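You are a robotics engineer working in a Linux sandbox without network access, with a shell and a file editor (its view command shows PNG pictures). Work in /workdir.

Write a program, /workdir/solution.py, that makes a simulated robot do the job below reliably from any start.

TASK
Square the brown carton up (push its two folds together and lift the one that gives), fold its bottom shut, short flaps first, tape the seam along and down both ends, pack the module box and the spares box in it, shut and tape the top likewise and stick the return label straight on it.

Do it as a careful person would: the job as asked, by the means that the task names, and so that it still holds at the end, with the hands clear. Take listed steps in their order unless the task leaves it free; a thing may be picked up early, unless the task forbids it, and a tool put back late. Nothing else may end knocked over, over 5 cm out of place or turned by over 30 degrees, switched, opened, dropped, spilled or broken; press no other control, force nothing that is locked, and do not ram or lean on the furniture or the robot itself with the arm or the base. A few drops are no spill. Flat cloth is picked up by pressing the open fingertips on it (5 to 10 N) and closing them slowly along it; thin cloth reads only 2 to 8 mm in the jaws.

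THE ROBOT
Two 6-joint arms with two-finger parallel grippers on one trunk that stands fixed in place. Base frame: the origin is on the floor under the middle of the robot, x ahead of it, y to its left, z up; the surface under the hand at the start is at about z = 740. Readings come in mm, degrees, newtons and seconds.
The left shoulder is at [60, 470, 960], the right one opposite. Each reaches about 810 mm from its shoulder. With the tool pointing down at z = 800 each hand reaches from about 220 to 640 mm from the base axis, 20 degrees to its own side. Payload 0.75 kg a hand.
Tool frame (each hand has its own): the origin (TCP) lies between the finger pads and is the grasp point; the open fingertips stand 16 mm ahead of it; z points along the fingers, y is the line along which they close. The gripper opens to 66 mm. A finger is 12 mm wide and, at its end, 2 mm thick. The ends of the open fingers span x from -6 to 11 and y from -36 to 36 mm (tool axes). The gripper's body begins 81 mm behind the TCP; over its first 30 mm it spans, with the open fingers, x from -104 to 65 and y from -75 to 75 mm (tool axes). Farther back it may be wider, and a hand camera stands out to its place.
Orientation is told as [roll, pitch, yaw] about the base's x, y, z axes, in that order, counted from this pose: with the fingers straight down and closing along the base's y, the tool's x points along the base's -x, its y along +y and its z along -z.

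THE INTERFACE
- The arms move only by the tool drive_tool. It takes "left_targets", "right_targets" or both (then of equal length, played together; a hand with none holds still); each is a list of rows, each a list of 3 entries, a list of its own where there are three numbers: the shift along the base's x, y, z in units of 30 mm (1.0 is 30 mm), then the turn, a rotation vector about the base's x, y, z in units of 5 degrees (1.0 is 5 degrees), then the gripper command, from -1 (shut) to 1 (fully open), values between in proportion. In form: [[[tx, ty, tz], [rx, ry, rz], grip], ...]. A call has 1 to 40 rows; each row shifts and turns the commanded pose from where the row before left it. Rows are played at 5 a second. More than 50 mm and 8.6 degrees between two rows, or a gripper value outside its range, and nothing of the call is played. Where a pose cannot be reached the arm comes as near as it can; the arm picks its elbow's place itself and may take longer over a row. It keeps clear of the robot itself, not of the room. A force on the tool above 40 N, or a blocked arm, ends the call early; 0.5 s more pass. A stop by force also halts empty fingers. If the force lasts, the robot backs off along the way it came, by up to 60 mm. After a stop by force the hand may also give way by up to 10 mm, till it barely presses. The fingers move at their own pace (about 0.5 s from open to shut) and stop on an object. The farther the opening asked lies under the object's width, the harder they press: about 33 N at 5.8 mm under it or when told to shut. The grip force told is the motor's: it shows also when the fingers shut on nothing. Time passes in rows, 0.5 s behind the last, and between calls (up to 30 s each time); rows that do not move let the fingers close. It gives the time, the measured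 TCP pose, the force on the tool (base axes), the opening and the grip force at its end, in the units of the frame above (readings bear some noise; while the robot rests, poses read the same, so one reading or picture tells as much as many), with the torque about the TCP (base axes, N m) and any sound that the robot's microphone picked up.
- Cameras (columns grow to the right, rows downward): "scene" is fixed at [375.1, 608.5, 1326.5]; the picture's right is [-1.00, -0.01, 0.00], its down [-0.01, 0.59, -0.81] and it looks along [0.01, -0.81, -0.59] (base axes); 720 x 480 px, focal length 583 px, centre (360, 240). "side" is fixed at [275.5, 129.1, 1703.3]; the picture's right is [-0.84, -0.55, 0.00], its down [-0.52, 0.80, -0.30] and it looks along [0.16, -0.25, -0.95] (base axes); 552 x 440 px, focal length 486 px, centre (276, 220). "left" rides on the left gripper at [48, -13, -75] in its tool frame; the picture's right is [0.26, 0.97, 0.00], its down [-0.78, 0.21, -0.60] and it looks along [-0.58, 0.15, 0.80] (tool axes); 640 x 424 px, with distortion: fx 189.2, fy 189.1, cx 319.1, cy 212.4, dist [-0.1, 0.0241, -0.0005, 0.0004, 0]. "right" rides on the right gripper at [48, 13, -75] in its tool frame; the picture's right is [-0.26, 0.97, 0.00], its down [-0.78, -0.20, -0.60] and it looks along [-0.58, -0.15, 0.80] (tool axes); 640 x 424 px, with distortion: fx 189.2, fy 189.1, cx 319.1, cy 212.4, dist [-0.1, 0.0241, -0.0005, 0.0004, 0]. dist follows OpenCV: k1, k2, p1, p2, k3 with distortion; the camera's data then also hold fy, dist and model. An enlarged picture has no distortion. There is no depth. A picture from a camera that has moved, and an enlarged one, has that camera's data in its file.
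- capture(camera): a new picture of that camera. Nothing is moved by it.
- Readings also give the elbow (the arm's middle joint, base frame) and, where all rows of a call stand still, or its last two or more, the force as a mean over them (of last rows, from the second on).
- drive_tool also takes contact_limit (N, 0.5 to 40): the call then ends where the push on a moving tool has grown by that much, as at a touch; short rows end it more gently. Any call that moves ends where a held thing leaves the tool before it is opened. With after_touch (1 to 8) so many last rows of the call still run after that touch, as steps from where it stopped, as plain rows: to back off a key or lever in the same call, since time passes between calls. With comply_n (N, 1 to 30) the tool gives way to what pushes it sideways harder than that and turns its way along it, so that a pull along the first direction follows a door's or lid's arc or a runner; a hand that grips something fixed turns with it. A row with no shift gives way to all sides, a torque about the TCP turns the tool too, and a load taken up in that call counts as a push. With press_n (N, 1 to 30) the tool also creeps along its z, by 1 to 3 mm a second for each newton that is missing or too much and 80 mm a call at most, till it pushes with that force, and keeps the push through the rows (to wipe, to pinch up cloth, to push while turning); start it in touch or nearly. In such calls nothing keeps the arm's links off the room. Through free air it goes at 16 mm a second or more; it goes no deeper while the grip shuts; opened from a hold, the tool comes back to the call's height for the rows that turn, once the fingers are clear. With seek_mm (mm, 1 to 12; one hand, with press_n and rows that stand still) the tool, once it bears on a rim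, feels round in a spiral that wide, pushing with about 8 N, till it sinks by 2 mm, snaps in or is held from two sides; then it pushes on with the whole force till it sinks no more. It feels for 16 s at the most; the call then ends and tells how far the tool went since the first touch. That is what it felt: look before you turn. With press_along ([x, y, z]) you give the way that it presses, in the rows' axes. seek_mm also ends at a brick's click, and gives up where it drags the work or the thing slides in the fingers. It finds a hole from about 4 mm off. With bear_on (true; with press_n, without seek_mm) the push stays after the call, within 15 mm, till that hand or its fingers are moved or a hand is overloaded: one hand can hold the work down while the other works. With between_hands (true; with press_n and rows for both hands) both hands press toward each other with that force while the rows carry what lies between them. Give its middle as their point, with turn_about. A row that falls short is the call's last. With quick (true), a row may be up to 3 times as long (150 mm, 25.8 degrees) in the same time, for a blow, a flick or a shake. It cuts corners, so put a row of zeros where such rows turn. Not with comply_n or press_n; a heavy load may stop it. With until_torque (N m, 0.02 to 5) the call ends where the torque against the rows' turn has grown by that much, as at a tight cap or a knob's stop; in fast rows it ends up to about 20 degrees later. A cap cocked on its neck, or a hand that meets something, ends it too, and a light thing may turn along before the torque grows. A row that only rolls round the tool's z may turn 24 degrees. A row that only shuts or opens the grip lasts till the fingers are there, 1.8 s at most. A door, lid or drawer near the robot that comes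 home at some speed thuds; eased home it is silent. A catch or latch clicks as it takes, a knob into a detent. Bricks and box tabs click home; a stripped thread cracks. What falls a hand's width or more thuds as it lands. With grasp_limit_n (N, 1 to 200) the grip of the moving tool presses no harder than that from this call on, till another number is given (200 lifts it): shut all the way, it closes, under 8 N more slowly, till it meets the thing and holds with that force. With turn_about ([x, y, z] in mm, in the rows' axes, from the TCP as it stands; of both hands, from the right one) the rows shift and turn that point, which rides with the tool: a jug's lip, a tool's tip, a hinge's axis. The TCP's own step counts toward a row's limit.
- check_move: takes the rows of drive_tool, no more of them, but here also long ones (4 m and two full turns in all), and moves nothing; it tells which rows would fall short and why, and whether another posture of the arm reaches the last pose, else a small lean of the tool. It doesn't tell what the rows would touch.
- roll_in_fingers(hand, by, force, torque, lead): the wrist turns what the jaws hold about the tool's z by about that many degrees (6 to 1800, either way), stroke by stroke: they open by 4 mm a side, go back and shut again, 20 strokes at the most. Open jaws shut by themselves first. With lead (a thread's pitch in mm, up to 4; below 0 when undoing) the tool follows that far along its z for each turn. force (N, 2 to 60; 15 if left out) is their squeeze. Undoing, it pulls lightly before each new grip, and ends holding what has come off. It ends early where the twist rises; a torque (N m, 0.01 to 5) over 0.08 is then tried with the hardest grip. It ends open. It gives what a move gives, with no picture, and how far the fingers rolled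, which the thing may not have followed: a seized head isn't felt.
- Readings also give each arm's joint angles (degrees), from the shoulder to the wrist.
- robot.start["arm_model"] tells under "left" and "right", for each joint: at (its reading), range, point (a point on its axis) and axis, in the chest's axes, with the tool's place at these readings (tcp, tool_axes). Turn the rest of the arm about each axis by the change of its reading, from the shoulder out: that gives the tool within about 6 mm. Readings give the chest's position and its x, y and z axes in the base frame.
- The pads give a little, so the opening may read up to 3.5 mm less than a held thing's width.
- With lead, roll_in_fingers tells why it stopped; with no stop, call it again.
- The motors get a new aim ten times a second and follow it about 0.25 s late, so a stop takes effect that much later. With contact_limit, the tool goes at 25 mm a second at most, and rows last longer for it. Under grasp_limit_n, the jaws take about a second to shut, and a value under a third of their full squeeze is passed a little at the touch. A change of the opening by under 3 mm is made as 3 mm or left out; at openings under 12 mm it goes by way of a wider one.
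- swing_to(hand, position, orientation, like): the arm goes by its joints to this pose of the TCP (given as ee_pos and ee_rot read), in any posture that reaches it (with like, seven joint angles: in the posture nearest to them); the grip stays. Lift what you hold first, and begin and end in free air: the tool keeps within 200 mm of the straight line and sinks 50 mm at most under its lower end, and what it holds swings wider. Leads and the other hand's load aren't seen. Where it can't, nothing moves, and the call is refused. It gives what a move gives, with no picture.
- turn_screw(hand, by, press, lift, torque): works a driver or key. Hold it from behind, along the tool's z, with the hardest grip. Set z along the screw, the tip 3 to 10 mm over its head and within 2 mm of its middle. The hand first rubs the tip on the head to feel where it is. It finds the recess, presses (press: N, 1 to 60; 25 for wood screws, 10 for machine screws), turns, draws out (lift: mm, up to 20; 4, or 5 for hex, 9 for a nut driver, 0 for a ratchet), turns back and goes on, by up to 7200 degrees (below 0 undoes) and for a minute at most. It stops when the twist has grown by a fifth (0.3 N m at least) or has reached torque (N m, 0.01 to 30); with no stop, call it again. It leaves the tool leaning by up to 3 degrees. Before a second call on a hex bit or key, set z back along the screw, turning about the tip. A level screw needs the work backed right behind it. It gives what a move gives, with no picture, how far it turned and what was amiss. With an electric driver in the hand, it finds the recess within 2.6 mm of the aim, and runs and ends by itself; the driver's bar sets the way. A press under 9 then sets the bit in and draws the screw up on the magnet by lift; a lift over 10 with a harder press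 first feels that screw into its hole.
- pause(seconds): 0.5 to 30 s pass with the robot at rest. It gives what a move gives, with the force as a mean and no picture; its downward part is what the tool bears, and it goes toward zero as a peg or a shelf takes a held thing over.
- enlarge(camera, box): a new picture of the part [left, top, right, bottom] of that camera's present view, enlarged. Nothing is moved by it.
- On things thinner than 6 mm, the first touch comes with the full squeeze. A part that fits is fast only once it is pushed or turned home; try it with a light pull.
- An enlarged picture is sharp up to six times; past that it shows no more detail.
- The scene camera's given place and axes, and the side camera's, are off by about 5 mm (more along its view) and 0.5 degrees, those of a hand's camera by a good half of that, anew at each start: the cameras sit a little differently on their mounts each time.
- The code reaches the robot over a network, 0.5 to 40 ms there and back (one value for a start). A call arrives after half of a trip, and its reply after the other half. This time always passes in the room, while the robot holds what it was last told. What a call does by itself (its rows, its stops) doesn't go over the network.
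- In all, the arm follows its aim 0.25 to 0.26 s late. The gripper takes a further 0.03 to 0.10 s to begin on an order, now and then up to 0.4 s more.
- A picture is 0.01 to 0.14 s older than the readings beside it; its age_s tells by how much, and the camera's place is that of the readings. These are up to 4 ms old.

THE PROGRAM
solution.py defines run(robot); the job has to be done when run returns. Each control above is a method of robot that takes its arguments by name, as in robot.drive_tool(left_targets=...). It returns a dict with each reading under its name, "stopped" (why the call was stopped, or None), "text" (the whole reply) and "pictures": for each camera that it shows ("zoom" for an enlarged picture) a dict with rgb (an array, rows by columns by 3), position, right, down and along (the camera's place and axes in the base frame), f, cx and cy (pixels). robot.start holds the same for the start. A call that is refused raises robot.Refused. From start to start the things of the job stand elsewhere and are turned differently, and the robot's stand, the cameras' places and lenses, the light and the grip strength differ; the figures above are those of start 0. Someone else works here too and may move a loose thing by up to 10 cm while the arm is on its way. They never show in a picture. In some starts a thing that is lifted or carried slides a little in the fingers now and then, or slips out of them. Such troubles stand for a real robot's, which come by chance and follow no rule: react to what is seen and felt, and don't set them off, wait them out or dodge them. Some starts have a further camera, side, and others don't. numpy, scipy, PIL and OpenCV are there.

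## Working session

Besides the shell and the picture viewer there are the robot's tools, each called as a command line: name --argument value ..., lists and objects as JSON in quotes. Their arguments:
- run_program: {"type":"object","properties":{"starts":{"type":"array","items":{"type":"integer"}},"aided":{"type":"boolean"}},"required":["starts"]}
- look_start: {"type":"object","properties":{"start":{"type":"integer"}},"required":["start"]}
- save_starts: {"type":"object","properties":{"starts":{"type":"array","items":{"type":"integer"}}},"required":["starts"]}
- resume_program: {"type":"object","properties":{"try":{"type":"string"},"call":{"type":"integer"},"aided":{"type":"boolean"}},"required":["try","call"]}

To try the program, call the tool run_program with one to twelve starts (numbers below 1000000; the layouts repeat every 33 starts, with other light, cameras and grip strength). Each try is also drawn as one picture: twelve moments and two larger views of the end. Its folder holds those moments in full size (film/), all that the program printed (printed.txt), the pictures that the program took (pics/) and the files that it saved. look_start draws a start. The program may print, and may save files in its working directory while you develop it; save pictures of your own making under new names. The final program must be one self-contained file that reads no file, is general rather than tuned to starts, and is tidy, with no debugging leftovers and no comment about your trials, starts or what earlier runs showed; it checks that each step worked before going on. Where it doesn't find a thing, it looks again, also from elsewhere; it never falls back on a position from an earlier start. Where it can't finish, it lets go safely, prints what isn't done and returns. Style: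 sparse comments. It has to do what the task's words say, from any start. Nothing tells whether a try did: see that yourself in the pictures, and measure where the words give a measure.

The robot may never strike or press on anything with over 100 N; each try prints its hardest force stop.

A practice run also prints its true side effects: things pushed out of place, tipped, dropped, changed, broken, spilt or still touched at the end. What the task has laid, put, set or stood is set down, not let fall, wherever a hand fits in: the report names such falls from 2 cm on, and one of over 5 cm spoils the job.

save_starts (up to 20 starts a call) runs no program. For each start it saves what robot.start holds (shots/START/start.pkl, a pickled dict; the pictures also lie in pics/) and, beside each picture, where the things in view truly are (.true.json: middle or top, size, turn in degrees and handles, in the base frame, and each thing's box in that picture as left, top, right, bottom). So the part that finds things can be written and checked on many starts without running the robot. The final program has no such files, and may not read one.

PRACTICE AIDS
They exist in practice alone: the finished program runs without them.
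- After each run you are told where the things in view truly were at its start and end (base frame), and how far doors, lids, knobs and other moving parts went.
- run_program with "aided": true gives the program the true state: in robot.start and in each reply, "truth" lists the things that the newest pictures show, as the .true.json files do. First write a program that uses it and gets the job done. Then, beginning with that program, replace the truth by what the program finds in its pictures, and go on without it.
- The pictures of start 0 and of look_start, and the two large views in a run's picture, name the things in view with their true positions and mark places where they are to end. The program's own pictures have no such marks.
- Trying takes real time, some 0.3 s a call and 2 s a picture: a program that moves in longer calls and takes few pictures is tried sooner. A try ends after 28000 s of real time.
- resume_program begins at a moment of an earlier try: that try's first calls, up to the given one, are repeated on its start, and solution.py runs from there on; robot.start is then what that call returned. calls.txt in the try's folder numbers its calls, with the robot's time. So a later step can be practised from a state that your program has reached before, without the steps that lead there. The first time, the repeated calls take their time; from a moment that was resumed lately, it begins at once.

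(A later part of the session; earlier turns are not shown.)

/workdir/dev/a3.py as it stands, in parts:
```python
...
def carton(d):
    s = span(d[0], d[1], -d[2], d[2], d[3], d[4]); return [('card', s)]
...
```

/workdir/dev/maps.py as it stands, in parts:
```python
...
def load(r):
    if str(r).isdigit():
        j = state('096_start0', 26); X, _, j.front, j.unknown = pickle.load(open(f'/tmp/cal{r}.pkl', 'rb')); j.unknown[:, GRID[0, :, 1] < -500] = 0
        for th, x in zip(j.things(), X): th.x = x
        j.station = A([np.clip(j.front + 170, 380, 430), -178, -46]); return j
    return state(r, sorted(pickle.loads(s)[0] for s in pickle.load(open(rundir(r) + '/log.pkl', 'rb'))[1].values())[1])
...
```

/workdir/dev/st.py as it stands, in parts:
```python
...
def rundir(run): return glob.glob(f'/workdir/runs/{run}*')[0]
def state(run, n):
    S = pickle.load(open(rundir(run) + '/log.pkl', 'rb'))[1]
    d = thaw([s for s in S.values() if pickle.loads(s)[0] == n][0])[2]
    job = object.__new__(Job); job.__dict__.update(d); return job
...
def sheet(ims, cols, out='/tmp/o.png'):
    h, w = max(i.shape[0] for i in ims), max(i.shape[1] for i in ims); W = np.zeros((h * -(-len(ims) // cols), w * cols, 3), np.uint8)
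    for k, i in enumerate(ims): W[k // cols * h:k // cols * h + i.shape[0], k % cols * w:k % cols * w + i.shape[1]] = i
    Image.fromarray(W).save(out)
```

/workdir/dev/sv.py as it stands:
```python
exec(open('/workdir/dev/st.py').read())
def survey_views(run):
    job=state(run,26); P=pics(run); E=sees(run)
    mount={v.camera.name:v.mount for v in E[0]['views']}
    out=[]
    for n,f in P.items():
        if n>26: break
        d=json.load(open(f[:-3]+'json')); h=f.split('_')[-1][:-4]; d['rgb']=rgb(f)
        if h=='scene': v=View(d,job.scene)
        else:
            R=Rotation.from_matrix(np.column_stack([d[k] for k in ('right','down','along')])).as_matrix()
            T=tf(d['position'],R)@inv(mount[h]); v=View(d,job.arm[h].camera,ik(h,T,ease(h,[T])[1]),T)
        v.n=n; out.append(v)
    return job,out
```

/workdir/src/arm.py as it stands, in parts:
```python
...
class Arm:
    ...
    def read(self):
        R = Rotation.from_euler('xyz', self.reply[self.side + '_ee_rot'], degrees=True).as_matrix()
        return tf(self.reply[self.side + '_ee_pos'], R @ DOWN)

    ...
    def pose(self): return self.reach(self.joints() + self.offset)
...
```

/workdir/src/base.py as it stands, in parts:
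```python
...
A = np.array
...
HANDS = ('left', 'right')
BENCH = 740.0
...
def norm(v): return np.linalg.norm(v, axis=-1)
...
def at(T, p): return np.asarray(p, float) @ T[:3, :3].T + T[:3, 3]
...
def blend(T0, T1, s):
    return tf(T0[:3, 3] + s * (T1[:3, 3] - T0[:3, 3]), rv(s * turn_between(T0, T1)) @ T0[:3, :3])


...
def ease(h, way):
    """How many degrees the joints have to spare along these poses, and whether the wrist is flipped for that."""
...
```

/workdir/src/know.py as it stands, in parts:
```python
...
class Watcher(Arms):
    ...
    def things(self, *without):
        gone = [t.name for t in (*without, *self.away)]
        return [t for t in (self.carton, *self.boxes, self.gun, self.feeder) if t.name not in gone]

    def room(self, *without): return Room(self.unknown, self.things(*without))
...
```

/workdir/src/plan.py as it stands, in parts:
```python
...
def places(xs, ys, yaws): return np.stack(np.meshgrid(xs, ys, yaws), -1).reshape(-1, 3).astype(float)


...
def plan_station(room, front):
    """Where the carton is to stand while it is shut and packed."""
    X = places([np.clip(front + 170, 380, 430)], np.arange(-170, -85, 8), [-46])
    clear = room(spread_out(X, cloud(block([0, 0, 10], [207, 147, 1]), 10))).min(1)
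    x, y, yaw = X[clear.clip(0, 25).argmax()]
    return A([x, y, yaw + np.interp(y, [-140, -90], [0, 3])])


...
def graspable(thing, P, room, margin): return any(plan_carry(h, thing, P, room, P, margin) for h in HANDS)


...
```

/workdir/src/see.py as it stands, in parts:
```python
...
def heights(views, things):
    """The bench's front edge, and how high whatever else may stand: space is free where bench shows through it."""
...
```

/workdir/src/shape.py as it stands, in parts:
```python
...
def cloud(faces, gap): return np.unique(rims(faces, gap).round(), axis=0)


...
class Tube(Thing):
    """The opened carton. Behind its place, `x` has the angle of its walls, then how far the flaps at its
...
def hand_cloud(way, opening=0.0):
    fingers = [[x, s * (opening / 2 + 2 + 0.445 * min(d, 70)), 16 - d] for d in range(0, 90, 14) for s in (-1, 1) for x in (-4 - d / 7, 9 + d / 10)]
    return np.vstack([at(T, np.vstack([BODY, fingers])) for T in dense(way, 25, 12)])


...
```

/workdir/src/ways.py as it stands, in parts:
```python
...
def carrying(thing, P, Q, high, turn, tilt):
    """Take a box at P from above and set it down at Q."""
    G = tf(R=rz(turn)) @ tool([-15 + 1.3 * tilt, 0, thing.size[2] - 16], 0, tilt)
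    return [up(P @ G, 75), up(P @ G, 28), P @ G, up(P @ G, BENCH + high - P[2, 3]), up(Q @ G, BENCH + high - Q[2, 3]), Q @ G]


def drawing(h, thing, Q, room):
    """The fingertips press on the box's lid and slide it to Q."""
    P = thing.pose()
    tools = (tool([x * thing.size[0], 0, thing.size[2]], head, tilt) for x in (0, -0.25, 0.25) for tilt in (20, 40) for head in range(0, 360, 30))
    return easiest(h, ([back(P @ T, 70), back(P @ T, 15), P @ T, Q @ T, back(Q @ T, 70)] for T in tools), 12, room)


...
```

run_program --starts '[241,210,211,212,213,216]'

```text
start 241: the program ran to its end; ended at 1284 s after 690 calls; force stops 0; side effects: none; picture: runs/149_start241/film.png
truly, at the start (base frame, mm): brown carton middle [530.0, -130.0, 742.0], turned -90.0 degrees; module box middle [389.0, 60.0, 755.0], turned -99.0 degrees; brown carton inside top [488.0, -130.0, 813.0], turned -90.0 degrees; spares box middle [479.0, 214.0, 756.0], turned 39.0 degrees; return label middle [633.0, 100.0, 815.0], turned -90.0 degrees; brown carton back bottom flap middle [446.0, -270.0, 751.0], turned to 0.0 degrees (shut 90.0, open 0.0); brown carton front bottom flap middle [446.0, -130.0, 742.0], turned to 0.0 degrees (shut 90.0, open 0.0); brown carton left bottom flap middle [450.0, -100.0, 748.0], turned to 0.0 degrees (shut 90.0, open 0.0); brown carton back wall middle [530.0, -270.0, 751.0], turned to 178.0 degrees (shut 90.0, open 0.0); brown carton left wall middle [530.0, -100.0, 748.0], turned to 2.0 degrees (shut 90.0, open 0.0); brown carton back top flap middle [614.0, -270.0, 751.0], turned to 0.0 degrees (shut 90.0, open 0.0); brown carton left top flap middle [610.0, -100.0, 748.0], turned to 0.0 degrees (shut 90.0, open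 0.0); brown carton front top flap middle [614.0, -130.0, 742.0], turned to 0.0 degrees (shut 90.0, open 0.0); power socket middle [475.0, 360.0, 749.0], turned 3.0 degrees; label feeder middle [666.0, 100.0, 777.0], turned -90.0 degrees; guide pin middle [540.0, 360.0, 753.0], turned -87.0 degrees
truly, at the end (base frame, mm): brown carton middle [489.0, -128.0, 790.0], turned -51.0 degrees; module box middle [433.0, -172.0, 762.0], turned -52.0 degrees; brown carton inside top [433.0, -173.0, 748.0], turned -51.0 degrees; spares box middle [434.0, -171.0, 793.0], turned -51.0 degrees; return label middle [407.0, -189.0, 840.0], turned -141.0 degrees; brown carton left top flap middle [391.0, -121.0, 834.0], turned to 89.9 degrees (shut 90.0, open 0.0); brown carton back top flap middle [404.0, -196.0, 838.0], turned to 90.2 degrees (shut 90.0, open 0.0); brown carton front top flap middle [461.0, -151.0, 838.0], turned to 90.2 degrees (shut 90.0, open 0.0); brown carton left wall middle [369.0, -94.0, 790.0], turned to 90.0 degrees (shut 90.0, open 0.0); brown carton back wall middle [376.0, -218.0, 790.0], turned to 90.0 degrees (shut 90.0, open 0.0); brown carton right top flap middle [474.0, -225.0, 834.0], turned to 89.9 degrees (shut 90.0, open 0.0); brown carton left bottom flap middle [391.0, -121.0, 745.0], turned to 89.7 degrees (shut 90.0, open 0.0); brown carton back bottom flap middle [404.0, -196.0, 742.0], turned to 90.0 degrees (shut 90.0, open 0.0); brown carton front bottom flap middle [461.0, -151.0, 742.0], turned to 90.0 degrees (shut 90.0, open 0.0); label feeder middle [666.0, 100.0, 777.0], turned -90.0 degrees; blue tape gun middle [555.0, -501.0, 769.0], turned 5.0 degrees
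truly, parts that move: brown carton back bottom flap turns from 90 (shut) to 0 (open) degrees: 0 at the start, -0.6 to 90.4 on the way, 90 at the end; brown carton front bottom flap turns from 90 (shut) to 0 (open) degrees: 0 at the start, 0 to 90.4 on the way, 90 at the end; brown carton left bottom flap turns from 90 (shut) to 0 (open) degrees: 0 at the start, 0 to 109.4 on the way, 89.7 at the end; brown carton back wall turns from 90 (shut) to 0 (open) degrees: 178 at the start, 45 to 178 on the way, 90 at the end; brown carton left wall turns from 90 (shut) to 0 (open) degrees: 2 at the start, 2 to 135 on the way, 90 at the end; brown carton back top flap turns from 90 (shut) to 0 (open) degrees: 0 at the start, -58.8 to 90.4 on the way, 90.2 at the end; brown carton left top flap turns from 90 (shut) to 0 (open) degrees: 0 at the start, 0 to 108.6 on the way, 89.9 at the end; brown carton front top flap turns from 90 (shut) to 0 (open) degrees: 0 at the start, -57.3 to 90.4 on the way, 90.2 at the end
Trouble with shutting and taping its top: the card is not between the fingers

start 210: the program ran to its end; ended at 996 s after 509 calls; force stops 0; side effects: none; picture: runs/149_start210/film.png
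truly, at the start (base frame, mm): module box middle [377.0, -24.0, 755.0], turned 10.0 degrees; brown carton inside top [440.0, -177.0, 813.0], turned -111.0 degrees; spares box middle [367.0, 94.0, 756.0], turned -113.0 degrees; return label middle [546.0, 42.0, 815.0], turned -96.0 degrees; brown carton back bottom flap middle [351.0, -292.0, 751.0], turned to 0.0 degrees (shut 90.0, open 0.0); brown carton front bottom flap middle [401.0, -162.0, 742.0], turned to 0.0 degrees (shut 90.0, open 0.0); brown carton left bottom flap middle [416.0, -135.0, 748.0], turned to 0.0 degrees (shut 90.0, open 0.0); brown carton right bottom flap middle [344.0, -322.0, 744.0], turned to -0.0 degrees (shut 90.0, open 0.0); brown carton back wall middle [429.0, -322.0, 751.0], turned to 178.0 degrees (shut 90.0, open 0.0); brown carton left wall middle [490.0, -164.0, 748.0], turned to 2.0 degrees (shut 90.0, open 0.0); brown carton right wall middle [419.0, -351.0, 744.0], turned to 2.0 degrees (shut 90.0, open 0.0); brown carton back top flap middle [508.0, -353.0, 751.0], turned to 0.0 degrees (shut 90.0, open 0.0); brown carton front top flap middle [558.0, -222.0, 742.0], turned to 0.0 degrees (shut 90.0, open 0.0); brown carton left top flap middle [565.0, -192.0, 748.0], turned to 0.0 degrees (shut 90.0, open 0.0); brown carton right top flap middle [493.0, -379.0, 744.0], turned to -0.0 degrees (shut 90.0, open 0.0); label feeder middle [579.0, 39.0, 777.0], turned -96.0 degrees
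truly, at the end (base frame, mm): brown carton middle [479.0, -122.0, 790.0], turned -48.0 degrees; module box middle [412.0, -2.0, 755.0], turned -1.0 degrees; brown carton inside top [425.0, -170.0, 748.0], turned -48.0 degrees; spares box middle [341.0, 135.0, 756.0], turned 179.0 degrees; return label middle [546.0, 42.0, 815.0], turned -96.0 degrees; brown carton left top flap middle [356.0, -94.0, 870.0], turned to -0.0 degrees (shut 90.0, open 0.0); brown carton back top flap middle [358.0, -228.0, 870.0], turned to -27.3 degrees (shut 90.0, open 0.0); brown carton front top flap middle [490.0, -112.0, 870.0], turned to -26.0 degrees (shut 90.0, open 0.0); brown carton left wall middle [356.0, -94.0, 790.0], turned to 90.9 degrees (shut 90.0, open 0.0); brown carton back wall middle [370.0, -217.0, 790.0], turned to 89.1 degrees (shut 90.0, open 0.0); brown carton right top flap middle [493.0, -245.0, 870.0], turned to 0.0 degrees (shut 90.0, open 0.0); brown carton left bottom flap middle [380.0, -121.0, 746.0], turned to 89.9 degrees (shut 90.0, open 0.0); brown carton back bottom flap middle [397.0, -193.0, 742.0], turned to 90.2 degrees (shut 90.0, open 0.0); brown carton front bottom flap middle [452.0, -146.0, 742.0], turned to 90.2 degrees (shut 90.0, open 0.0); brown carton right wall middle [492.0, -245.0, 790.0], turned to 90.9 degrees (shut 90.0, open 0.0); brown carton right bottom flap middle [469.0, -218.0, 746.0], turned to 89.9 degrees (shut 90.0, open 0.0)
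truly, parts that move: brown carton back bottom flap turns from 90 (shut) to 0 (open) degrees: 0 at the start, 0 to 90.4 on the way, 90.2 at the end; brown carton front bottom flap turns from 90 (shut) to 0 (open) degrees: 0 at the start, -0.1 to 90.4 on the way, 90.2 at the end; brown carton left bottom flap turns from 90 (shut) to 0 (open) degrees: 0 at the start, 0 to 108.1 on the way, 89.9 at the end; brown carton right bottom flap turns from 90 (shut) to 0 (open) degrees: -0 at the start, -0 to 107.1 on the way, 89.9 at the end; brown carton back wall turns from 90 (shut) to 0 (open) degrees: 178 at the start, 45 to 178 on the way, 89.1 at the end; brown carton left wall turns from 90 (shut) to 0 (open) degrees: 2 at the start, 2 to 135 on the way, 90.9 at the end; brown carton right wall turns from 90 (shut) to 0 (open) degrees: 2 at the start, 2 to 135 on the way, 90.9 at the end; brown carton back top flap turns from 90 (shut) to 0 (open) degrees: 0 at the start, -58.6 to 2.1 on the way, -27.3 at the end
Trouble with packing the module box: the module box has moved
Trouble with packing the module box: the module box is hemmed in
Trouble with packing the module box: the module box is hemmed in
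Trouble with packing the module box: the module box is hemmed in
Trouble with packing the module box: the module box is hemmed in
Trouble with packing the module box: the module box is hemmed in
Trouble with packing the module box: the module box is hemmed in
Trouble with packing the module box: the module box is hemmed in
Not done: packing the module box, packing the spares box, shutting and taping its top, peeling the label off, sticking it on, putting the tape gun back

start 211: the program ran to its end; ended at 1315 s after 737 calls; force stops 0; side effects: none; picture: runs/149_start211/film.png
truly, at the start (base frame, mm): brown carton middle [341.0, -153.0, 742.0], turned -52.0 degrees; module box middle [291.0, 62.0, 755.0], turned 133.0 degrees; brown carton inside top [308.0, -179.0, 813.0], turned -52.0 degrees; spares box middle [351.0, 232.0, 756.0], turned -97.0 degrees; return label middle [503.0, 104.0, 815.0], turned -78.0 degrees; brown carton back wall middle [427.0, -263.0, 751.0], turned to 178.0 degrees (shut 90.0, open 0.0); brown carton back bottom flap middle [361.0, -314.0, 751.0], turned to 0.0 degrees (shut 90.0, open 0.0); brown carton left wall middle [322.0, -129.0, 748.0], turned to 2.0 degrees (shut 90.0, open 0.0); brown carton front bottom flap middle [275.0, -204.0, 742.0], turned to 0.0 degrees (shut 90.0, open 0.0); brown carton left bottom flap middle [259.0, -178.0, 748.0], turned to 0.0 degrees (shut 90.0, open 0.0); brown carton back top flap middle [493.0, -211.0, 751.0], turned to 0.0 degrees (shut 90.0, open 0.0); brown carton front top flap middle [407.0, -101.0, 742.0], turned to 0.0 degrees (shut 90.0, open 0.0); brown carton left top flap middle [385.0, -80.0, 748.0], turned to 0.0 degrees (shut 90.0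, open 0.0); blue tape gun middle [385.0, -473.0, 769.0], turned 0.0 degrees; leaflet middle [680.0, -232.0, 873.0], turned -92.0 degrees; label feeder middle [535.0, 111.0, 777.0], turned -78.0 degrees
truly, at the end (base frame, mm): brown carton middle [436.0, -122.0, 790.0], turned -47.0 degrees; module box middle [387.0, -166.0, 762.0], turned -48.0 degrees; brown carton inside top [383.0, -171.0, 748.0], turned -47.0 degrees; spares box middle [384.0, -162.0, 793.0], turned -48.0 degrees; return label middle [358.0, -187.0, 840.0], turned -137.0 degrees; brown carton back top flap middle [354.0, -193.0, 838.0], turned to 90.3 degrees (shut 90.0, open 0.0); brown carton left top flap middle [337.0, -121.0, 834.0], turned to 89.9 degrees (shut 90.0, open 0.0); brown carton front top flap middle [410.0, -146.0, 838.0], turned to 90.3 degrees (shut 90.0, open 0.0); brown carton right top flap middle [428.0, -217.0, 834.0], turned to 89.9 degrees (shut 90.0, open 0.0); brown carton back wall middle [328.0, -217.0, 790.0], turned to 88.7 degrees (shut 90.0, open 0.0); brown carton left wall middle [313.0, -95.0, 790.0], turned to 91.3 degrees (shut 90.0, open 0.0); blue tape gun middle [387.0, -474.0, 769.0], turned -1.0 degrees; brown carton right wall middle [451.0, -244.0, 790.0], turned to 91.3 degrees (shut 90.0, open 0.0); brown carton back bottom flap middle [354.0, -193.0, 742.0], turned to 90.0 degrees (shut 90.0, open 0.0); brown carton left bottom flap middle [337.0, -121.0, 745.0], turned to 89.7 degrees (shut 90.0, open 0.0); brown carton front bottom flap middle [410.0, -146.0, 742.0], turned to 90.0 degrees (shut 90.0, open 0.0)
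truly, parts that move: brown carton back wall turns from 90 (shut) to 0 (open) degrees: 178 at the start, 45 to 178 on the way, 88.7 at the end; brown carton back bottom flap turns from 90 (shut) to 0 (open) degrees: 0 at the start, 0 to 90.4 on the way, 90 at the end; brown carton left wall turns from 90 (shut) to 0 (open) degrees: 2 at the start, 2 to 135 on the way, 91.3 at the end; brown carton front bottom flap turns from 90 (shut) to 0 (open) degrees: 0 at the start, 0 to 90.4 on the way, 90 at the end; brown carton left bottom flap turns from 90 (shut) to 0 (open) degrees: 0 at the start, 0 to 104.8 on the way, 89.7 at the end; brown carton back top flap turns from 90 (shut) to 0 (open) degrees: 0 at the start, -58.6 to 90.4 on the way, 90.3 at the end; brown carton front top flap turns from 90 (shut) to 0 (open) degrees: 0 at the start, -57.3 to 90.4 on the way, 90.3 at the end; brown carton left top flap turns from 90 (shut) to 0 (open) degrees: 0 at the start, 0 to 109.2 on the way, 89.9 at the end
Trouble with packing the module box: the fingers do not get down round the module box

start 212: the program ran to its end; ended at 1179 s after 648 calls; force stops 0; side effects: none; picture: runs/149_start212/film.png
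truly, at the start (base frame, mm): module box middle [405.0, 75.0, 755.0], turned -4.0 degrees; brown carton inside top [455.0, -80.0, 813.0], turned -97.0 degrees; spares box middle [330.0, 221.0, 756.0], turned 124.0 degrees; return label middle [472.0, 193.0, 815.0], turned -95.0 degrees; brown carton back bottom flap middle [396.0, -213.0, 751.0], turned to 0.0 degrees (shut 90.0, open 0.0); brown carton back wall middle [479.0, -224.0, 751.0], turned to 178.0 degrees (shut 90.0, open 0.0); brown carton front bottom flap middle [413.0, -75.0, 742.0], turned to 0.0 degrees (shut 90.0, open 0.0); brown carton left bottom flap middle [421.0, -45.0, 748.0], turned to 0.0 degrees (shut 90.0, open 0.0); brown carton left wall middle [500.0, -55.0, 748.0], turned to 2.0 degrees (shut 90.0, open 0.0); brown carton back top flap middle [562.0, -235.0, 751.0], turned to 0.0 degrees (shut 90.0, open 0.0); label feeder middle [505.0, 190.0, 777.0], turned -95.0 degrees; blue tape gun middle [425.0, -414.0, 769.0], turned 2.0 degrees; brown carton front top flap middle [580.0, -96.0, 742.0], turned to 0.0 degrees (shut 90.0, open 0.0); brown carton left top flap middle [580.0, -66.0, 748.0], turned to 0.0 degrees (shut 90.0, open 0.0); power socket middle [375.0, 410.0, 749.0], turned 3.0 degrees; guide pin middle [440.0, 410.0, 753.0], turned -87.0 degrees
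truly, at the end (base frame, mm): brown carton middle [463.0, -120.0, 790.0], turned -49.0 degrees; module box middle [407.0, -165.0, 762.0], turned 129.0 degrees; brown carton inside top [409.0, -167.0, 748.0], turned -49.0 degrees; spares box middle [409.0, -164.0, 793.0], turned 131.0 degrees; return label middle [381.0, -181.0, 840.0], turned -139.0 degrees; brown carton left top flap middle [363.0, -116.0, 834.0], turned to 89.9 degrees (shut 90.0, open 0.0); brown carton back top flap middle [379.0, -188.0, 838.0], turned to 90.2 degrees (shut 90.0, open 0.0); brown carton front top flap middle [436.0, -143.0, 838.0], turned to 90.2 degrees (shut 90.0, open 0.0); brown carton left wall middle [341.0, -89.0, 790.0], turned to 91.6 degrees (shut 90.0, open 0.0); brown carton back wall middle [352.0, -211.0, 790.0], turned to 88.4 degrees (shut 90.0, open 0.0); brown carton right top flap middle [452.0, -215.0, 834.0], turned to 89.9 degrees (shut 90.0, open 0.0); brown carton left bottom flap middle [363.0, -116.0, 745.0], turned to 89.7 degrees (shut 90.0, open 0.0); brown carton right wall middle [474.0, -242.0, 790.0], turned to 91.6 degrees (shut 90.0, open 0.0); brown carton back bottom flap middle [379.0, -188.0, 742.0], turned to 90.0 degrees (shut 90.0, open 0.0); brown carton front bottom flap middle [436.0, -143.0, 742.0], turned to 90.0 degrees (shut 90.0, open 0.0); blue tape gun middle [429.0, -415.0, 769.0], turned 0.0 degrees
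truly, parts that move: brown carton back bottom flap turns from 90 (shut) to 0 (open) degrees: 0 at the start, 0 to 90.4 on the way, 90 at the end; brown carton back wall turns from 90 (shut) to 0 (open) degrees: 178 at the start, 45 to 178 on the way, 88.4 at the end; brown carton front bottom flap turns from 90 (shut) to 0 (open) degrees: 0 at the start, 0 to 90.4 on the way, 90 at the end; brown carton left bottom flap turns from 90 (shut) to 0 (open) degrees: 0 at the start, 0 to 108.9 on the way, 89.7 at the end; brown carton left wall turns from 90 (shut) to 0 (open) degrees: 2 at the start, 2 to 135 on the way, 91.6 at the end; brown carton back top flap turns from 90 (shut) to 0 (open) degrees: 0 at the start, -58.3 to 90.4 on the way, 90.2 at the end; brown carton front top flap turns from 90 (shut) to 0 (open) degrees: 0 at the start, -56.5 to 90.4 on the way, 90.2 at the end; brown carton left top flap turns from 90 (shut) to 0 (open) degrees: 0 at the start, -0.7 to 107.2 on the way, 89.9 at the end

start 213: the program ran to its end; ended at 1508 s after 830 calls; force stops 0; side effects: none; picture: runs/149_start213/film.png
truly, at the start (base frame, mm): brown carton middle [319.0, -3.0, 742.0], turned -101.0 degrees; module box middle [344.0, 173.0, 755.0], turned 1.0 degrees; brown carton inside top [278.0, 5.0, 813.0], turned -101.0 degrees; spares box middle [273.0, 297.0, 756.0], turned 134.0 degrees; return label middle [503.0, 219.0, 815.0], turned -114.0 degrees; brown carton left wall middle [325.0, 26.0, 748.0], turned to 2.0 degrees (shut 90.0, open 0.0); brown carton left top flap middle [404.0, 11.0, 748.0], turned to 0.0 degrees (shut 90.0, open 0.0); brown carton front top flap middle [402.0, -20.0, 742.0], turned to 0.0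 degrees (shut 90.0, open 0.0); guide pin middle [390.0, 460.0, 753.0], turned -87.0 degrees; guide pin middle [450.0, 460.0, 753.0], turned -95.0 degrees; brown carton left bottom flap middle [247.0, 42.0, 748.0], turned to 0.0 degrees (shut 90.0, open 0.0); brown carton front bottom flap middle [237.0, 13.0, 742.0], turned to 0.0 degrees (shut 90.0, open 0.0); power socket middle [325.0, 460.0, 749.0], turned 3.0 degrees; brown carton back wall middle [292.0, -141.0, 751.0], turned to 178.0 degrees (shut 90.0, open 0.0); magnet foot middle [385.0, 515.0, 750.0], turned -88.0 degrees; magnet foot middle [445.0, 515.0, 750.0], turned -86.0 degrees
truly, at the end (base frame, mm): brown carton middle [316.0, -190.0, 790.0], turned 135.0 degrees; module box middle [367.0, -140.0, 762.0], turned -46.0 degrees; brown carton inside top [366.0, -140.0, 748.0], turned 135.0 degrees; spares box middle [367.0, -141.0, 793.0], turned -45.0 degrees; return label middle [345.0, -160.0, 840.0], turned -132.0 degrees; brown carton front top flap middle [341.0, -165.0, 838.0], turned to 90.3 degrees (shut 90.0, open 0.0); brown carton left top flap middle [416.0, -187.0, 834.0], turned to 89.9 degrees (shut 90.0, open 0.0); brown carton back top flap middle [395.0, -117.0, 838.0], turned to 90.3 degrees (shut 90.0, open 0.0); brown carton right top flap middle [320.0, -95.0, 834.0], turned to 89.9 degrees (shut 90.0, open 0.0); brown carton left wall middle [440.0, -213.0, 790.0], turned to 91.7 degrees (shut 90.0, open 0.0); brown carton back wall middle [420.0, -92.0, 790.0], turned to 88.3 degrees (shut 90.0, open 0.0); brown carton right wall middle [296.0, -69.0, 790.0], turned to 91.7 degrees (shut 90.0, open 0.0); brown carton front bottom flap middle [341.0, -165.0, 742.0],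 turned to 90.0 degrees (shut 90.0, open 0.0); brown carton left bottom flap middle [416.0, -187.0, 745.0], turned to 89.7 degrees (shut 90.0, open 0.0); brown carton back bottom flap middle [395.0, -117.0, 742.0], turned to 90.0 degrees (shut 90.0, open 0.0); blue tape gun middle [395.0, -364.0, 769.0], turned 5.0 degrees
truly, parts that move: brown carton left wall turns from 90 (shut) to 0 (open) degrees: 2 at the start, 2 to 135 on the way, 91.7 at the end; brown carton left top flap turns from 90 (shut) to 0 (open) degrees: 0 at the start, 0 to 106.7 on the way, 89.9 at the end; brown carton front top flap turns from 90 (shut) to 0 (open) degrees: 0 at the start, -59.2 to 90.4 on the way, 90.3 at the end; brown carton left bottom flap turns from 90 (shut) to 0 (open) degrees: 0 at the start, 0 to 106.6 on the way, 89.7 at the end; brown carton front bottom flap turns from 90 (shut) to 0 (open) degrees: 0 at the start, 0 to 90.4 on the way, 90 at the end; brown carton back wall turns from 90 (shut) to 0 (open) degrees: 178 at the start, 45 to 178 on the way, 88.3 at the end; brown carton back top flap turns from 90 (shut) to 0 (open) degrees: 0 at the start, -56.7 to 90.4 on the way, 90.3 at the end; brown carton right wall turns from 90 (shut) to 0 (open) degrees: 2 at the start, 2 to 135 on the way, 91.7 at the end
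Trouble with squaring the carton up: there is no room to square the carton up
Trouble with packing the spares box: the spares box has moved

start 216: the program ran to its end; ended at 1346 s after 723 calls; force stops 0; side effects: none; picture: runs/149_start216/film.png
truly, at the start (base frame, mm): brown carton middle [281.0, -21.0, 742.0], turned -75.0 degrees; module box middle [514.0, 71.0, 755.0], turned -102.0 degrees; brown carton inside top [240.0, -32.0, 813.0], turned -75.0 degrees; spares box middle [283.0, 253.0, 756.0], turned 134.0 degrees; return label middle [413.0, 285.0, 815.0], turned -74.0 degrees; label feeder middle [445.0, 294.0, 777.0], turned -74.0 degrees; brown carton left top flap middle [351.0, 28.0, 748.0], turned to 0.0 degrees (shut 90.0, open 0.0); brown carton front top flap middle [362.0, 0.0, 742.0], turned to 0.0 degrees (shut 90.0, open 0.0); brown carton left wall middle [274.0, 8.0, 748.0], turned to 2.0 degrees (shut 90.0, open 0.0); brown carton back top flap middle [397.0, -135.0, 751.0], turned to 0.0 degrees (shut 90.0, open 0.0); brown carton back wall middle [316.0, -156.0, 751.0], turned to 178.0 degrees (shut 90.0, open 0.0); brown carton left bottom flap middle [196.0, -12.0, 748.0], turned to 0.0 degrees (shut 90.0, open 0.0); brown carton front bottom flap middle [200.0, -42.0, 742.0], turned to 0.0 degrees (shut 90.0, open 0.0); brown carton back bottom flap middle [235.0, -178.0, 751.0], turned to 0.0 degrees (shut 90.0, open 0.0); guide pin middle [450.0, 510.0, 753.0], turned -95.0 degrees; guide pin middle [390.0, 510.0, 753.0], turned -87.0 degrees
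truly, at the end (base frame, mm): brown carton middle [428.0, -120.0, 790.0], turned -46.0 degrees; module box middle [377.0, -169.0, 762.0], turned -46.0 degrees; brown carton inside top [377.0, -170.0, 748.0], turned -46.0 degrees; spares box middle [370.0, -162.0, 793.0], turned 133.0 degrees; return label middle [347.0, -189.0, 840.0], turned -136.0 degrees; brown carton front top flap middle [403.0, -145.0, 838.0], turned to 90.2 degrees (shut 90.0, open 0.0); brown carton left top flap middle [329.0, -122.0, 834.0], turned to 89.9 degrees (shut 90.0, open 0.0); brown carton back top flap middle [348.0, -192.0, 838.0], turned to 90.2 degrees (shut 90.0, open 0.0); brown carton right top flap middle [422.0, -216.0, 834.0], turned to 89.9 degrees (shut 90.0, open 0.0); brown carton left wall middle [304.0, -95.0, 790.0], turned to 91.5 degrees (shut 90.0, open 0.0); brown carton back wall middle [322.0, -217.0, 790.0], turned to 88.5 degrees (shut 90.0, open 0.0); brown carton right wall middle [446.0, -242.0, 790.0], turned to 91.5 degrees (shut 90.0, open 0.0); brown carton left bottom flap middle [329.0, -122.0, 745.0], turned to 89.7 degrees (shut 90.0, open 0.0); brown carton back bottom flap middle [348.0, -192.0, 742.0], turned to 90.0 degrees (shut 90.0, open 0.0); blue tape gun middle [464.0, -349.0, 769.0], turned 1.0 degrees; leaflet middle [696.0, -47.0, 873.0], turned -92.0 degrees
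truly, parts that move: brown carton left top flap turns from 90 (shut) to 0 (open) degrees: 0 at the start, -1.5 to 109.2 on the way, 89.9 at the end; brown carton front top flap turns from 90 (shut) to 0 (open) degrees: 0 at the start, -56.7 to 90.4 on the way, 90.2 at the end; brown carton left wall turns from 90 (shut) to 0 (open) degrees: 2 at the start, 2 to 135 on the way, 91.5 at the end; brown carton back top flap turns from 90 (shut) to 0 (open) degrees: 0 at the start, -57.2 to 90.4 on the way, 90.2 at the end; brown carton back wall turns from 90 (shut) to 0 (open) degrees: 178 at the start, 45 to 178 on the way, 88.5 at the end; brown carton left bottom flap turns from 90 (shut) to 0 (open) degrees: 0 at the start, -0.4 to 109.4 on the way, 89.7 at the end; brown carton front bottom flap turns from 90 (shut) to 0 (open) degrees: 0 at the start, 0 to 90.4 on the way, 90 at the end; brown carton back bottom flap turns from 90 (shut) to 0 (open) degrees: 0 at the start, 0 to 90.4 on the way, 90 at the end
```

```bash
cd /workdir; cat /tmp/end.py; python3 /tmp/end.py 149_start241 149_start211 149_start212 149_start213 149_start216 149_start210
```

```text
import sys, glob
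exec(open('/workdir/dev/st.py').read())
ims = []
for r in sys.argv[1:]:
    fs = sorted(glob.glob(rundir(r) + '/pics/*.png'), key=lambda f: int(f.split('/')[-1].split('_')[0]))[-3:]
    d = {f.split('_')[-1][:-4]: rgb(f) for f in fs}
    row = [d['left'][20:330, 140:500], d['right'][20:330, 140:500]]
    for i in row: cv2.putText(np.ascontiguousarray(i), r, (5, 20), 0, 0.6, (255, 255, 0), 2)
    ims += row
sheet(ims, 4)
```

View /tmp/o.png

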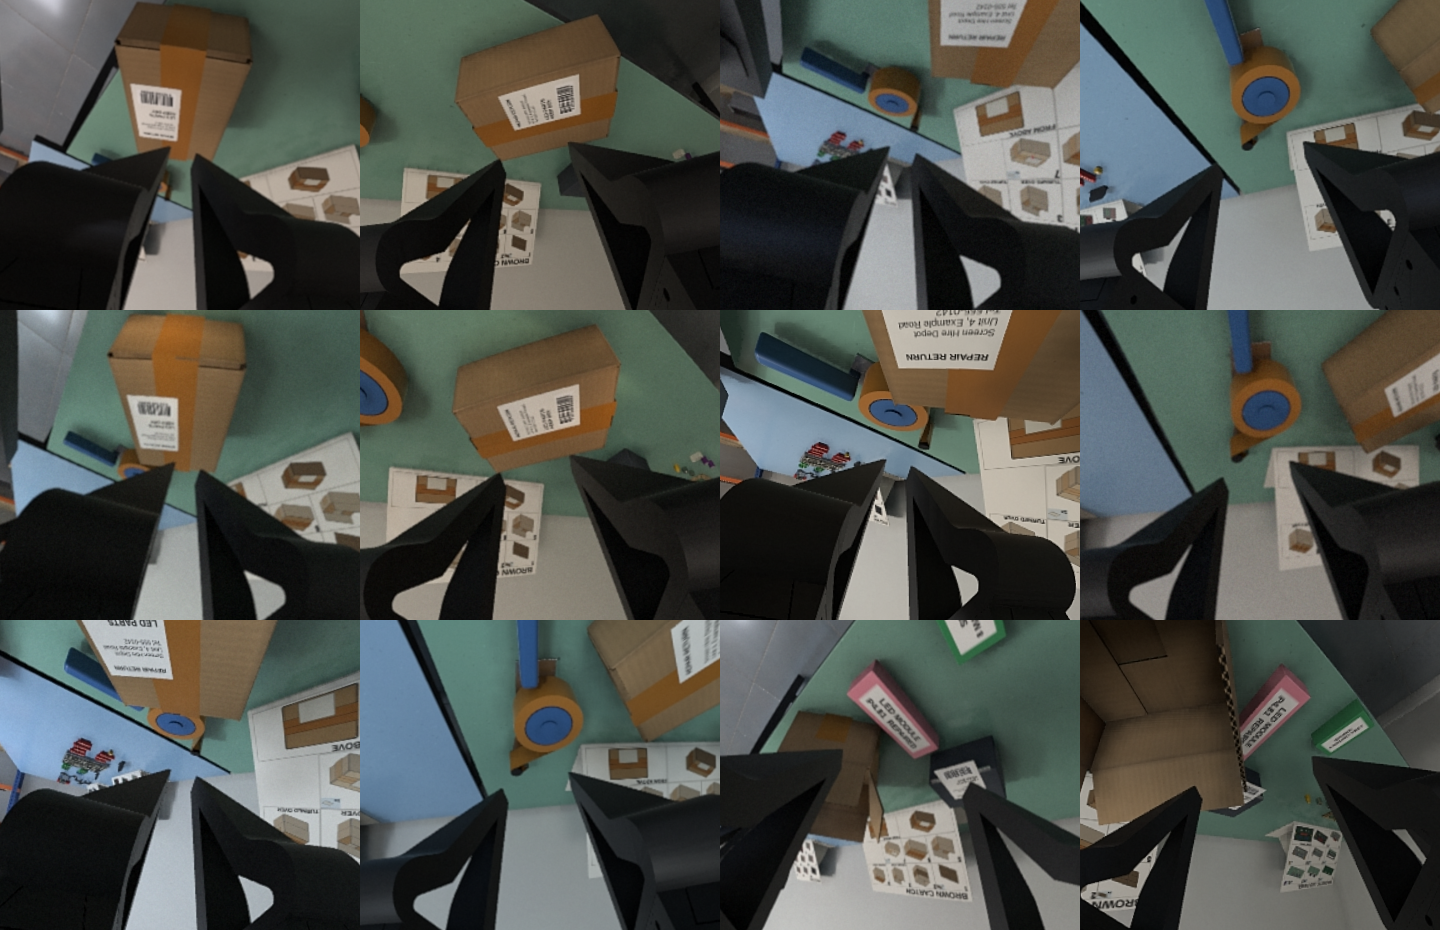

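```bash
cd /workdir; grep -n "def drawing" -B1 -A22 src/ways.py; grep -n "def carrying" -A14 src/ways.py; grep -n "class Room" -A45 src/*.py; sed -n 13p /tmp/lay.txt; cat /tmp/lay.txt | tr '\n' ' '
```

```text
180-
181:def drawing(h, thing, Q, room):
182-    """The fingertips press on the box's lid and slide it to Q."""
183-    P = thing.pose()
184-    tools = (tool([x * thing.size[0], 0, thing.size[2]], head, tilt) for x in (0, -0.25, 0.25) for tilt in (20, 40) for head in range(0, 360, 30))
185-    return easiest(h, ([back(P @ T, 70), back(P @ T, 15), P @ T, Q @ T, back(Q @ T, 70)] for T in tools), 12, room)
186-
187-
188-def gun_grip(askew=0, pitch=43, roll=180):
189-    """At the usual pitch the handle's end bears on the palm, so that the gun cannot swing down."""
190-    return tf([-44, -17, 26], rz(askew) @ ry(-pitch) @ rz(roll) @ DOWN)
191-
192-
193-def reaching_gun(G):
194-    grips = [G @ gun_grip(askew) for askew in (0, 3, -3, 6, -6)]
195-    return easiest('right', ([up(T, 55) @ tf(R=ry(pitch)), up(T, 28), T] for pitch in (8, 0) for T in grips), 4.5)
196-
197-
198-def shoving_gun(G0, G1, room):
199-    """Fingers from above slide the gun from G0 to G1."""
200-    grips = (gun_grip(0, pitch, roll) for pitch in (0, 8, -8) for roll in (180, 0))
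201-    return easiest('right', ([up(G0 @ T, 55), up(G0 @ T, 28), G0 @ T, G1 @ T, up(G1 @ T, 60)] for T in grips), 8, room)
202-
203-
175:def carrying(thing, P, Q, high, turn, tilt):
176-    """Take a box at P from above and set it down at Q."""
177-    G = tf(R=rz(turn)) @ tool([-15 + 1.3 * tilt, 0, thing.size[2] - 16], 0, tilt)
178-    return [up(P @ G, 75), up(P @ G, 28), P @ G, up(P @ G, BENCH + high - P[2, 3]), up(Q @ G, BENCH + high - Q[2, 3]), Q @ G]
179-
180-
181-def drawing(h, thing, Q, room):
182-    """The fingertips press on the box's lid and slide it to Q."""
183-    P = thing.pose()
184-    tools = (tool([x * thing.size[0], 0, thing.size[2]], head, tilt) for x in (0, -0.25, 0.25) for tilt in (20, 40) for head in range(0, 360, 30))
185-    return easiest(h, ([back(P @ T, 70), back(P @ T, 15), P @ T, Q @ T, back(Q @ T, 70)] for T in tools), 12, room)
186-
187-
188-def gun_grip(askew=0, pitch=43, roll=180):
189-    """At the usual pitch the handle's end bears on the palm, so that the gun cannot swing down."""
src/see.py:193:class Room:
src/see.py-194-    """How far points keep from what stands on the bench, up to 30 mm."""
src/see.py-195-
src/see.py-196-    def __init__(self, unknown, things):
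src/see.py-197-        relief = np.where(unknown > 0, unknown + BENCH, 0).astype(np.float32)
src/see.py-198-        for face in (face for t in things for face in t.faces(t.x)):
src/see.py-199-            cover = np.zeros_like(relief)
src/see.py-200-            cv2.fillConvexPoly(cover, ((face[:, :2] - GRID[0, 0]) / CELL * 16).astype(np.int32)[:, ::-1].copy(), face[:, 2].max(), shift=4)
src/see.py-201-            relief = np.maximum(relief, cover)
src/see.py-202-        self.reliefs = np.dstack([cv2.dilate(relief, cv2.getStructuringElement(cv2.MORPH_ELLIPSE, (n, n))) for n in range(1, 13, 2)])
src/see.py-203-        self.wide = cv2.dilate(relief, cv2.getStructuringElement(cv2.MORPH_ELLIPSE, (17, 17))).clip(
src/see.py-204-            np.where(GRID[..., 0] < TRUNK[0] + 25, TRUNK[1] - 12, BENCH + 35))
src/see.py-205-
src/see.py-206-    def floor(self, P): return cells(self.wide, P) + 20
src/see.py-207-
src/see.py-208-    def __call__(self, P):
src/see.py-209-        return np.maximum(P[..., 2:] - cells(self.reliefs, P), CELL * np.arange(6)).min(-1).clip(0, 30)
src/see.py-210-
src/see.py-211-
src/see.py-212-def tape_shows(views, U, end):
src/see.py-213-    """Whether the middle of that end wall differs in colour from its sides, down to 30 mm below the rim; None if unseen."""
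src/see.py-214-    P = at(U, np.dstack(np.broadcast_arrays(104 * end, np.r_[-56:-40:4, -8:8:2, 44:60:4], np.arange(-34, -11, 2)[:, None])))
src/see.py-215-    contrasts = []
src/see.py-216-    for v in views:
src/see.py-217-        seen = sample(v.rgb * v.camera.gain, np.clip(v.project(P), -9, 9999))
src/see.py-218-        if unit(v.pose()[:3, 3] - P[0, 8]) @ U[:3, 0] * end > 0.3 and (chroma(seen).sum(-1) > 0.1).mean() > 0.95:
src/see.py-219-            left, a, b, right = np.log(seen.reshape(3, 4, 4, 4, 3).mean((1, 3)) + 4).swapaxes(0, 1)
src/see.py-220-            contrasts.append(norm(a + b - left - right).min() / 2)
src/see.py-221-    return bool(max(contrasts) > 0.12) if contrasts else None
109_start12
127_start33 127_start34 127_start35 131_start69 109_start4 131_start38 133_start72 108_start7 131_start41 109_start9 108_start10 131_start44 109_start12 114_start13 122_start47 127_start81 131_start49 127_start83 133_start51 131_start52 122_start53 115_start21 122_start22 126_start23 131_start57 127_start58 126_start26 133_start60 133_start61 126_start29 126_start30 126_start31 126_start32 
```

View /workdir/runs/149_start210/film.png

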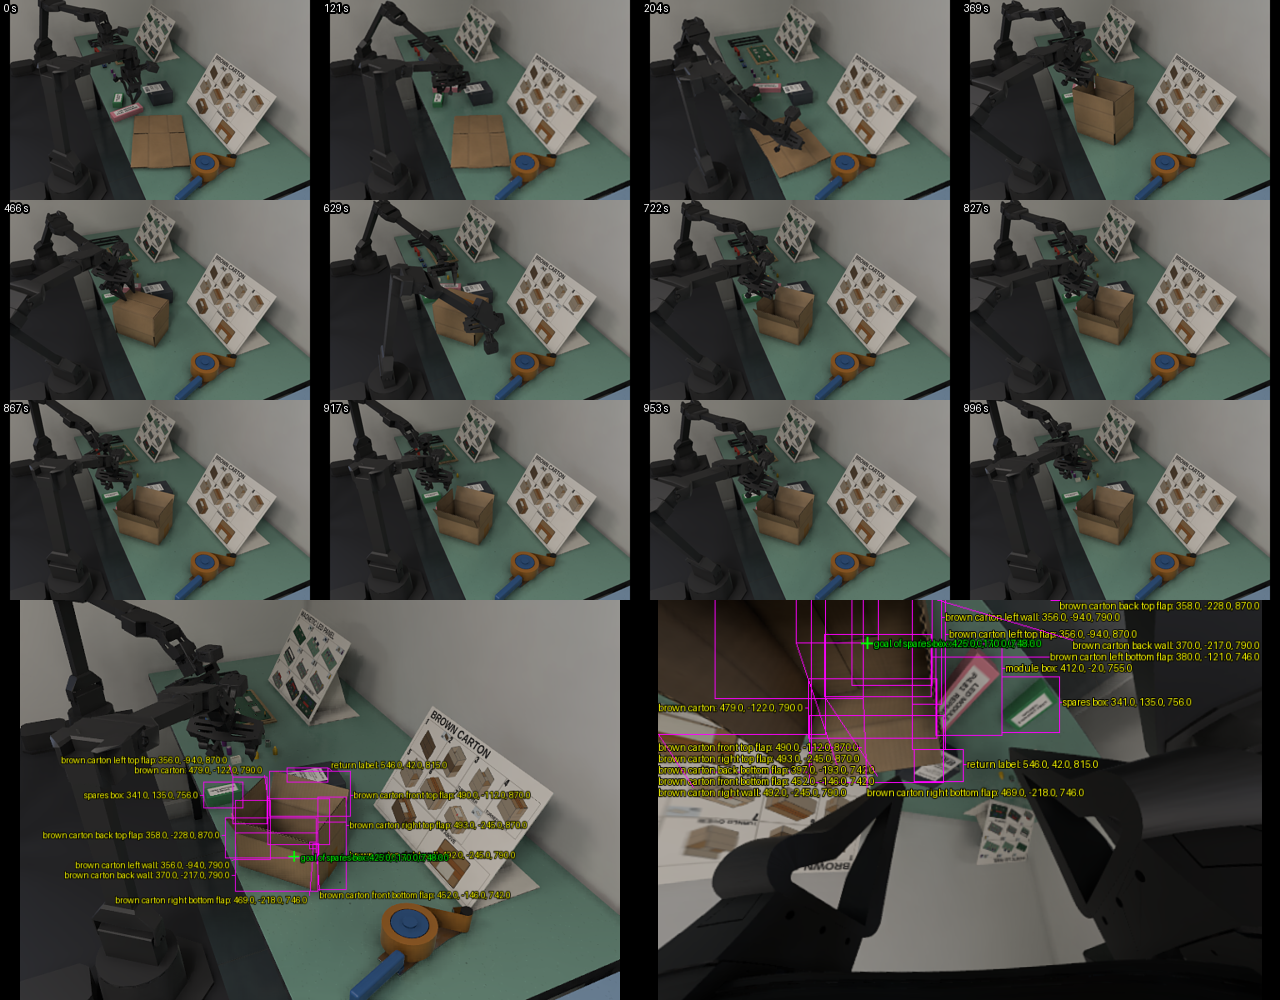

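```bash
cd /workdir; cat > /tmp/g1.py <<'E'
__name__ = 'x'
exec(open('/workdir/dev/dry2.py').read())
r = '109_start12'
j = state(r, sorted(pickle.loads(s)[0] for s in pickle.load(open(rundir(r) + '/log.pkl', 'rb'))[1].values())[1])
j2, V = survey_views(r); j.front, j.unknown = heights(V, j2.things())
j.away = []; j.attempt = 0; j.station = plan_station(j.room(j.carton, *j.boxes), j.front)
j.carton = Tube('upright', [425, -170, -48], 90, [-27, 0, -27, 0]); print(j.carton.x)
j.boxes[0].x = A([412., -2, -1]); j.boxes[1].x = A([341., 135, 179])
thing = j.boxes[0]; room = j.room(thing); front = j.front; print(front)
P, shape, steps = thing.pose(), cloud(thing.local, 15), np.arange(-125, 126, 25)
for h in HANDS:
    for tilt in (0, 10, 20, 30):
        for turn in (0, 180):
            way = carrying(thing, P, P, 75, turn, tilt); print(h, tilt, turn, round(ease(h, way)[0]), room(hand_cloud(way[:3], 66)).min())
X = thing.x + places(steps, steps, [0])
for Q in map(place, X[np.argsort(norm(X - thing.x))]):
    clear = room(A([at(blend(P, Q, s), shape) for s in np.linspace(0, 1, 6)]))
    a = (clear < 5).sum(1).argmax(), clear[-1].min() < 20, at(Q, shape)[:, 0].min() < front
    if any(a): continue
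    g = graspable(thing, Q, room, 12)
    print(Q[:2, 3], g, [(round(ease(h, w := drawing(h, thing, Q, room))[0]), round(room(hand_cloud(w)).min())) for h in HANDS] if g else '')
im = (np.clip(j.room().reliefs[..., 0] - BENCH, 0, 280) ** 0.5 * 15).astype(np.uint8); im[int((front - 100) / 5)] = 255
sheet([np.dstack([cv2.resize(im[::-1, ::-1], None, fx=4, fy=4, interpolation=0)] * 3)], 1)
E
python3 /tmp/g1.py; grep -n "def hand_cloud" -A14 src/*.py; grep -n "^HULL\|^OUTLINE" -A3 src/base.py
```

```text
[ 425. -170.  -48.   90.  -27.    0.  -27.    0.]
300.0
left 0 0 9 0.0
left 0 180 1 0.0
left 10 0 13 0.0
left 10 180 -99 0.0
left 20 0 15 0.0
left 20 180 -99 0.0
left 30 0 16 0.0
left 30 180 -99 0.0
right 0 0 10 0.0
right 0 180 3 0.0
right 10 0 13 0.0
right 10 180 -99 0.0
right 20 0 15 0.0
right 20 180 -99 0.0
right 30 0 16 0.0
right 30 180 -99 0.0
[387.  23.] False 
[387.  48.] False 
src/shape.py:173:def hand_cloud(way, opening=0.0):
src/shape.py-174-    fingers = [[x, s * (opening / 2 + 2 + 0.445 * min(d, 70)), 16 - d] for d in range(0, 90, 14) for s in (-1, 1) for x in (-4 - d / 7, 9 + d / 10)]
src/shape.py-175-    return np.vstack([at(T, np.vstack([BODY, fingers])) for T in dense(way, 25, 12)])
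src/shape.py-176-
src/shape.py-177-
src/shape.py-178-OUTLINE = hand_cloud([np.eye(4)], 66)
src/shape.py-179-
src/shape.py-180-
src/shape.py-181-def arm_cloud(h, Q, outline=OUTLINE):
src/shape.py-182-    """Points on the whole arm at each of these joint angles."""
src/shape.py-183-    out = []
src/shape.py-184-    for T, P, _ in (chain(h, q) for q in Q):
src/shape.py-185-        links = np.vstack([np.linspace(P[0], P[2], 7), np.linspace(P[2], P[3], 7)])
src/shape.py-186-        out += [at(T, outline), (links[:, None] + 40 * np.vstack([np.eye(3), -np.eye(3)])).reshape(-1, 3)]
src/shape.py-187-    return np.vstack(out)
78:HULL = A([[x, s * y, z, r] for s in (-1, 1) for x, y, z, r in (  # balls that enclose a hand
79-    (0, 30, -9, 22), (-2, 32, -44, 37), (21, 52, -49, 15), (-1, 52, -89, 33), (56, 10, -83, 14),
80-    (-92, 11, -114, 25), (-47, 0, -123, 37), (3, 0, -152, 43), (0, 0, -200, 30))], float)
81-SIGN = {'left': -1, 'right': 1}
```

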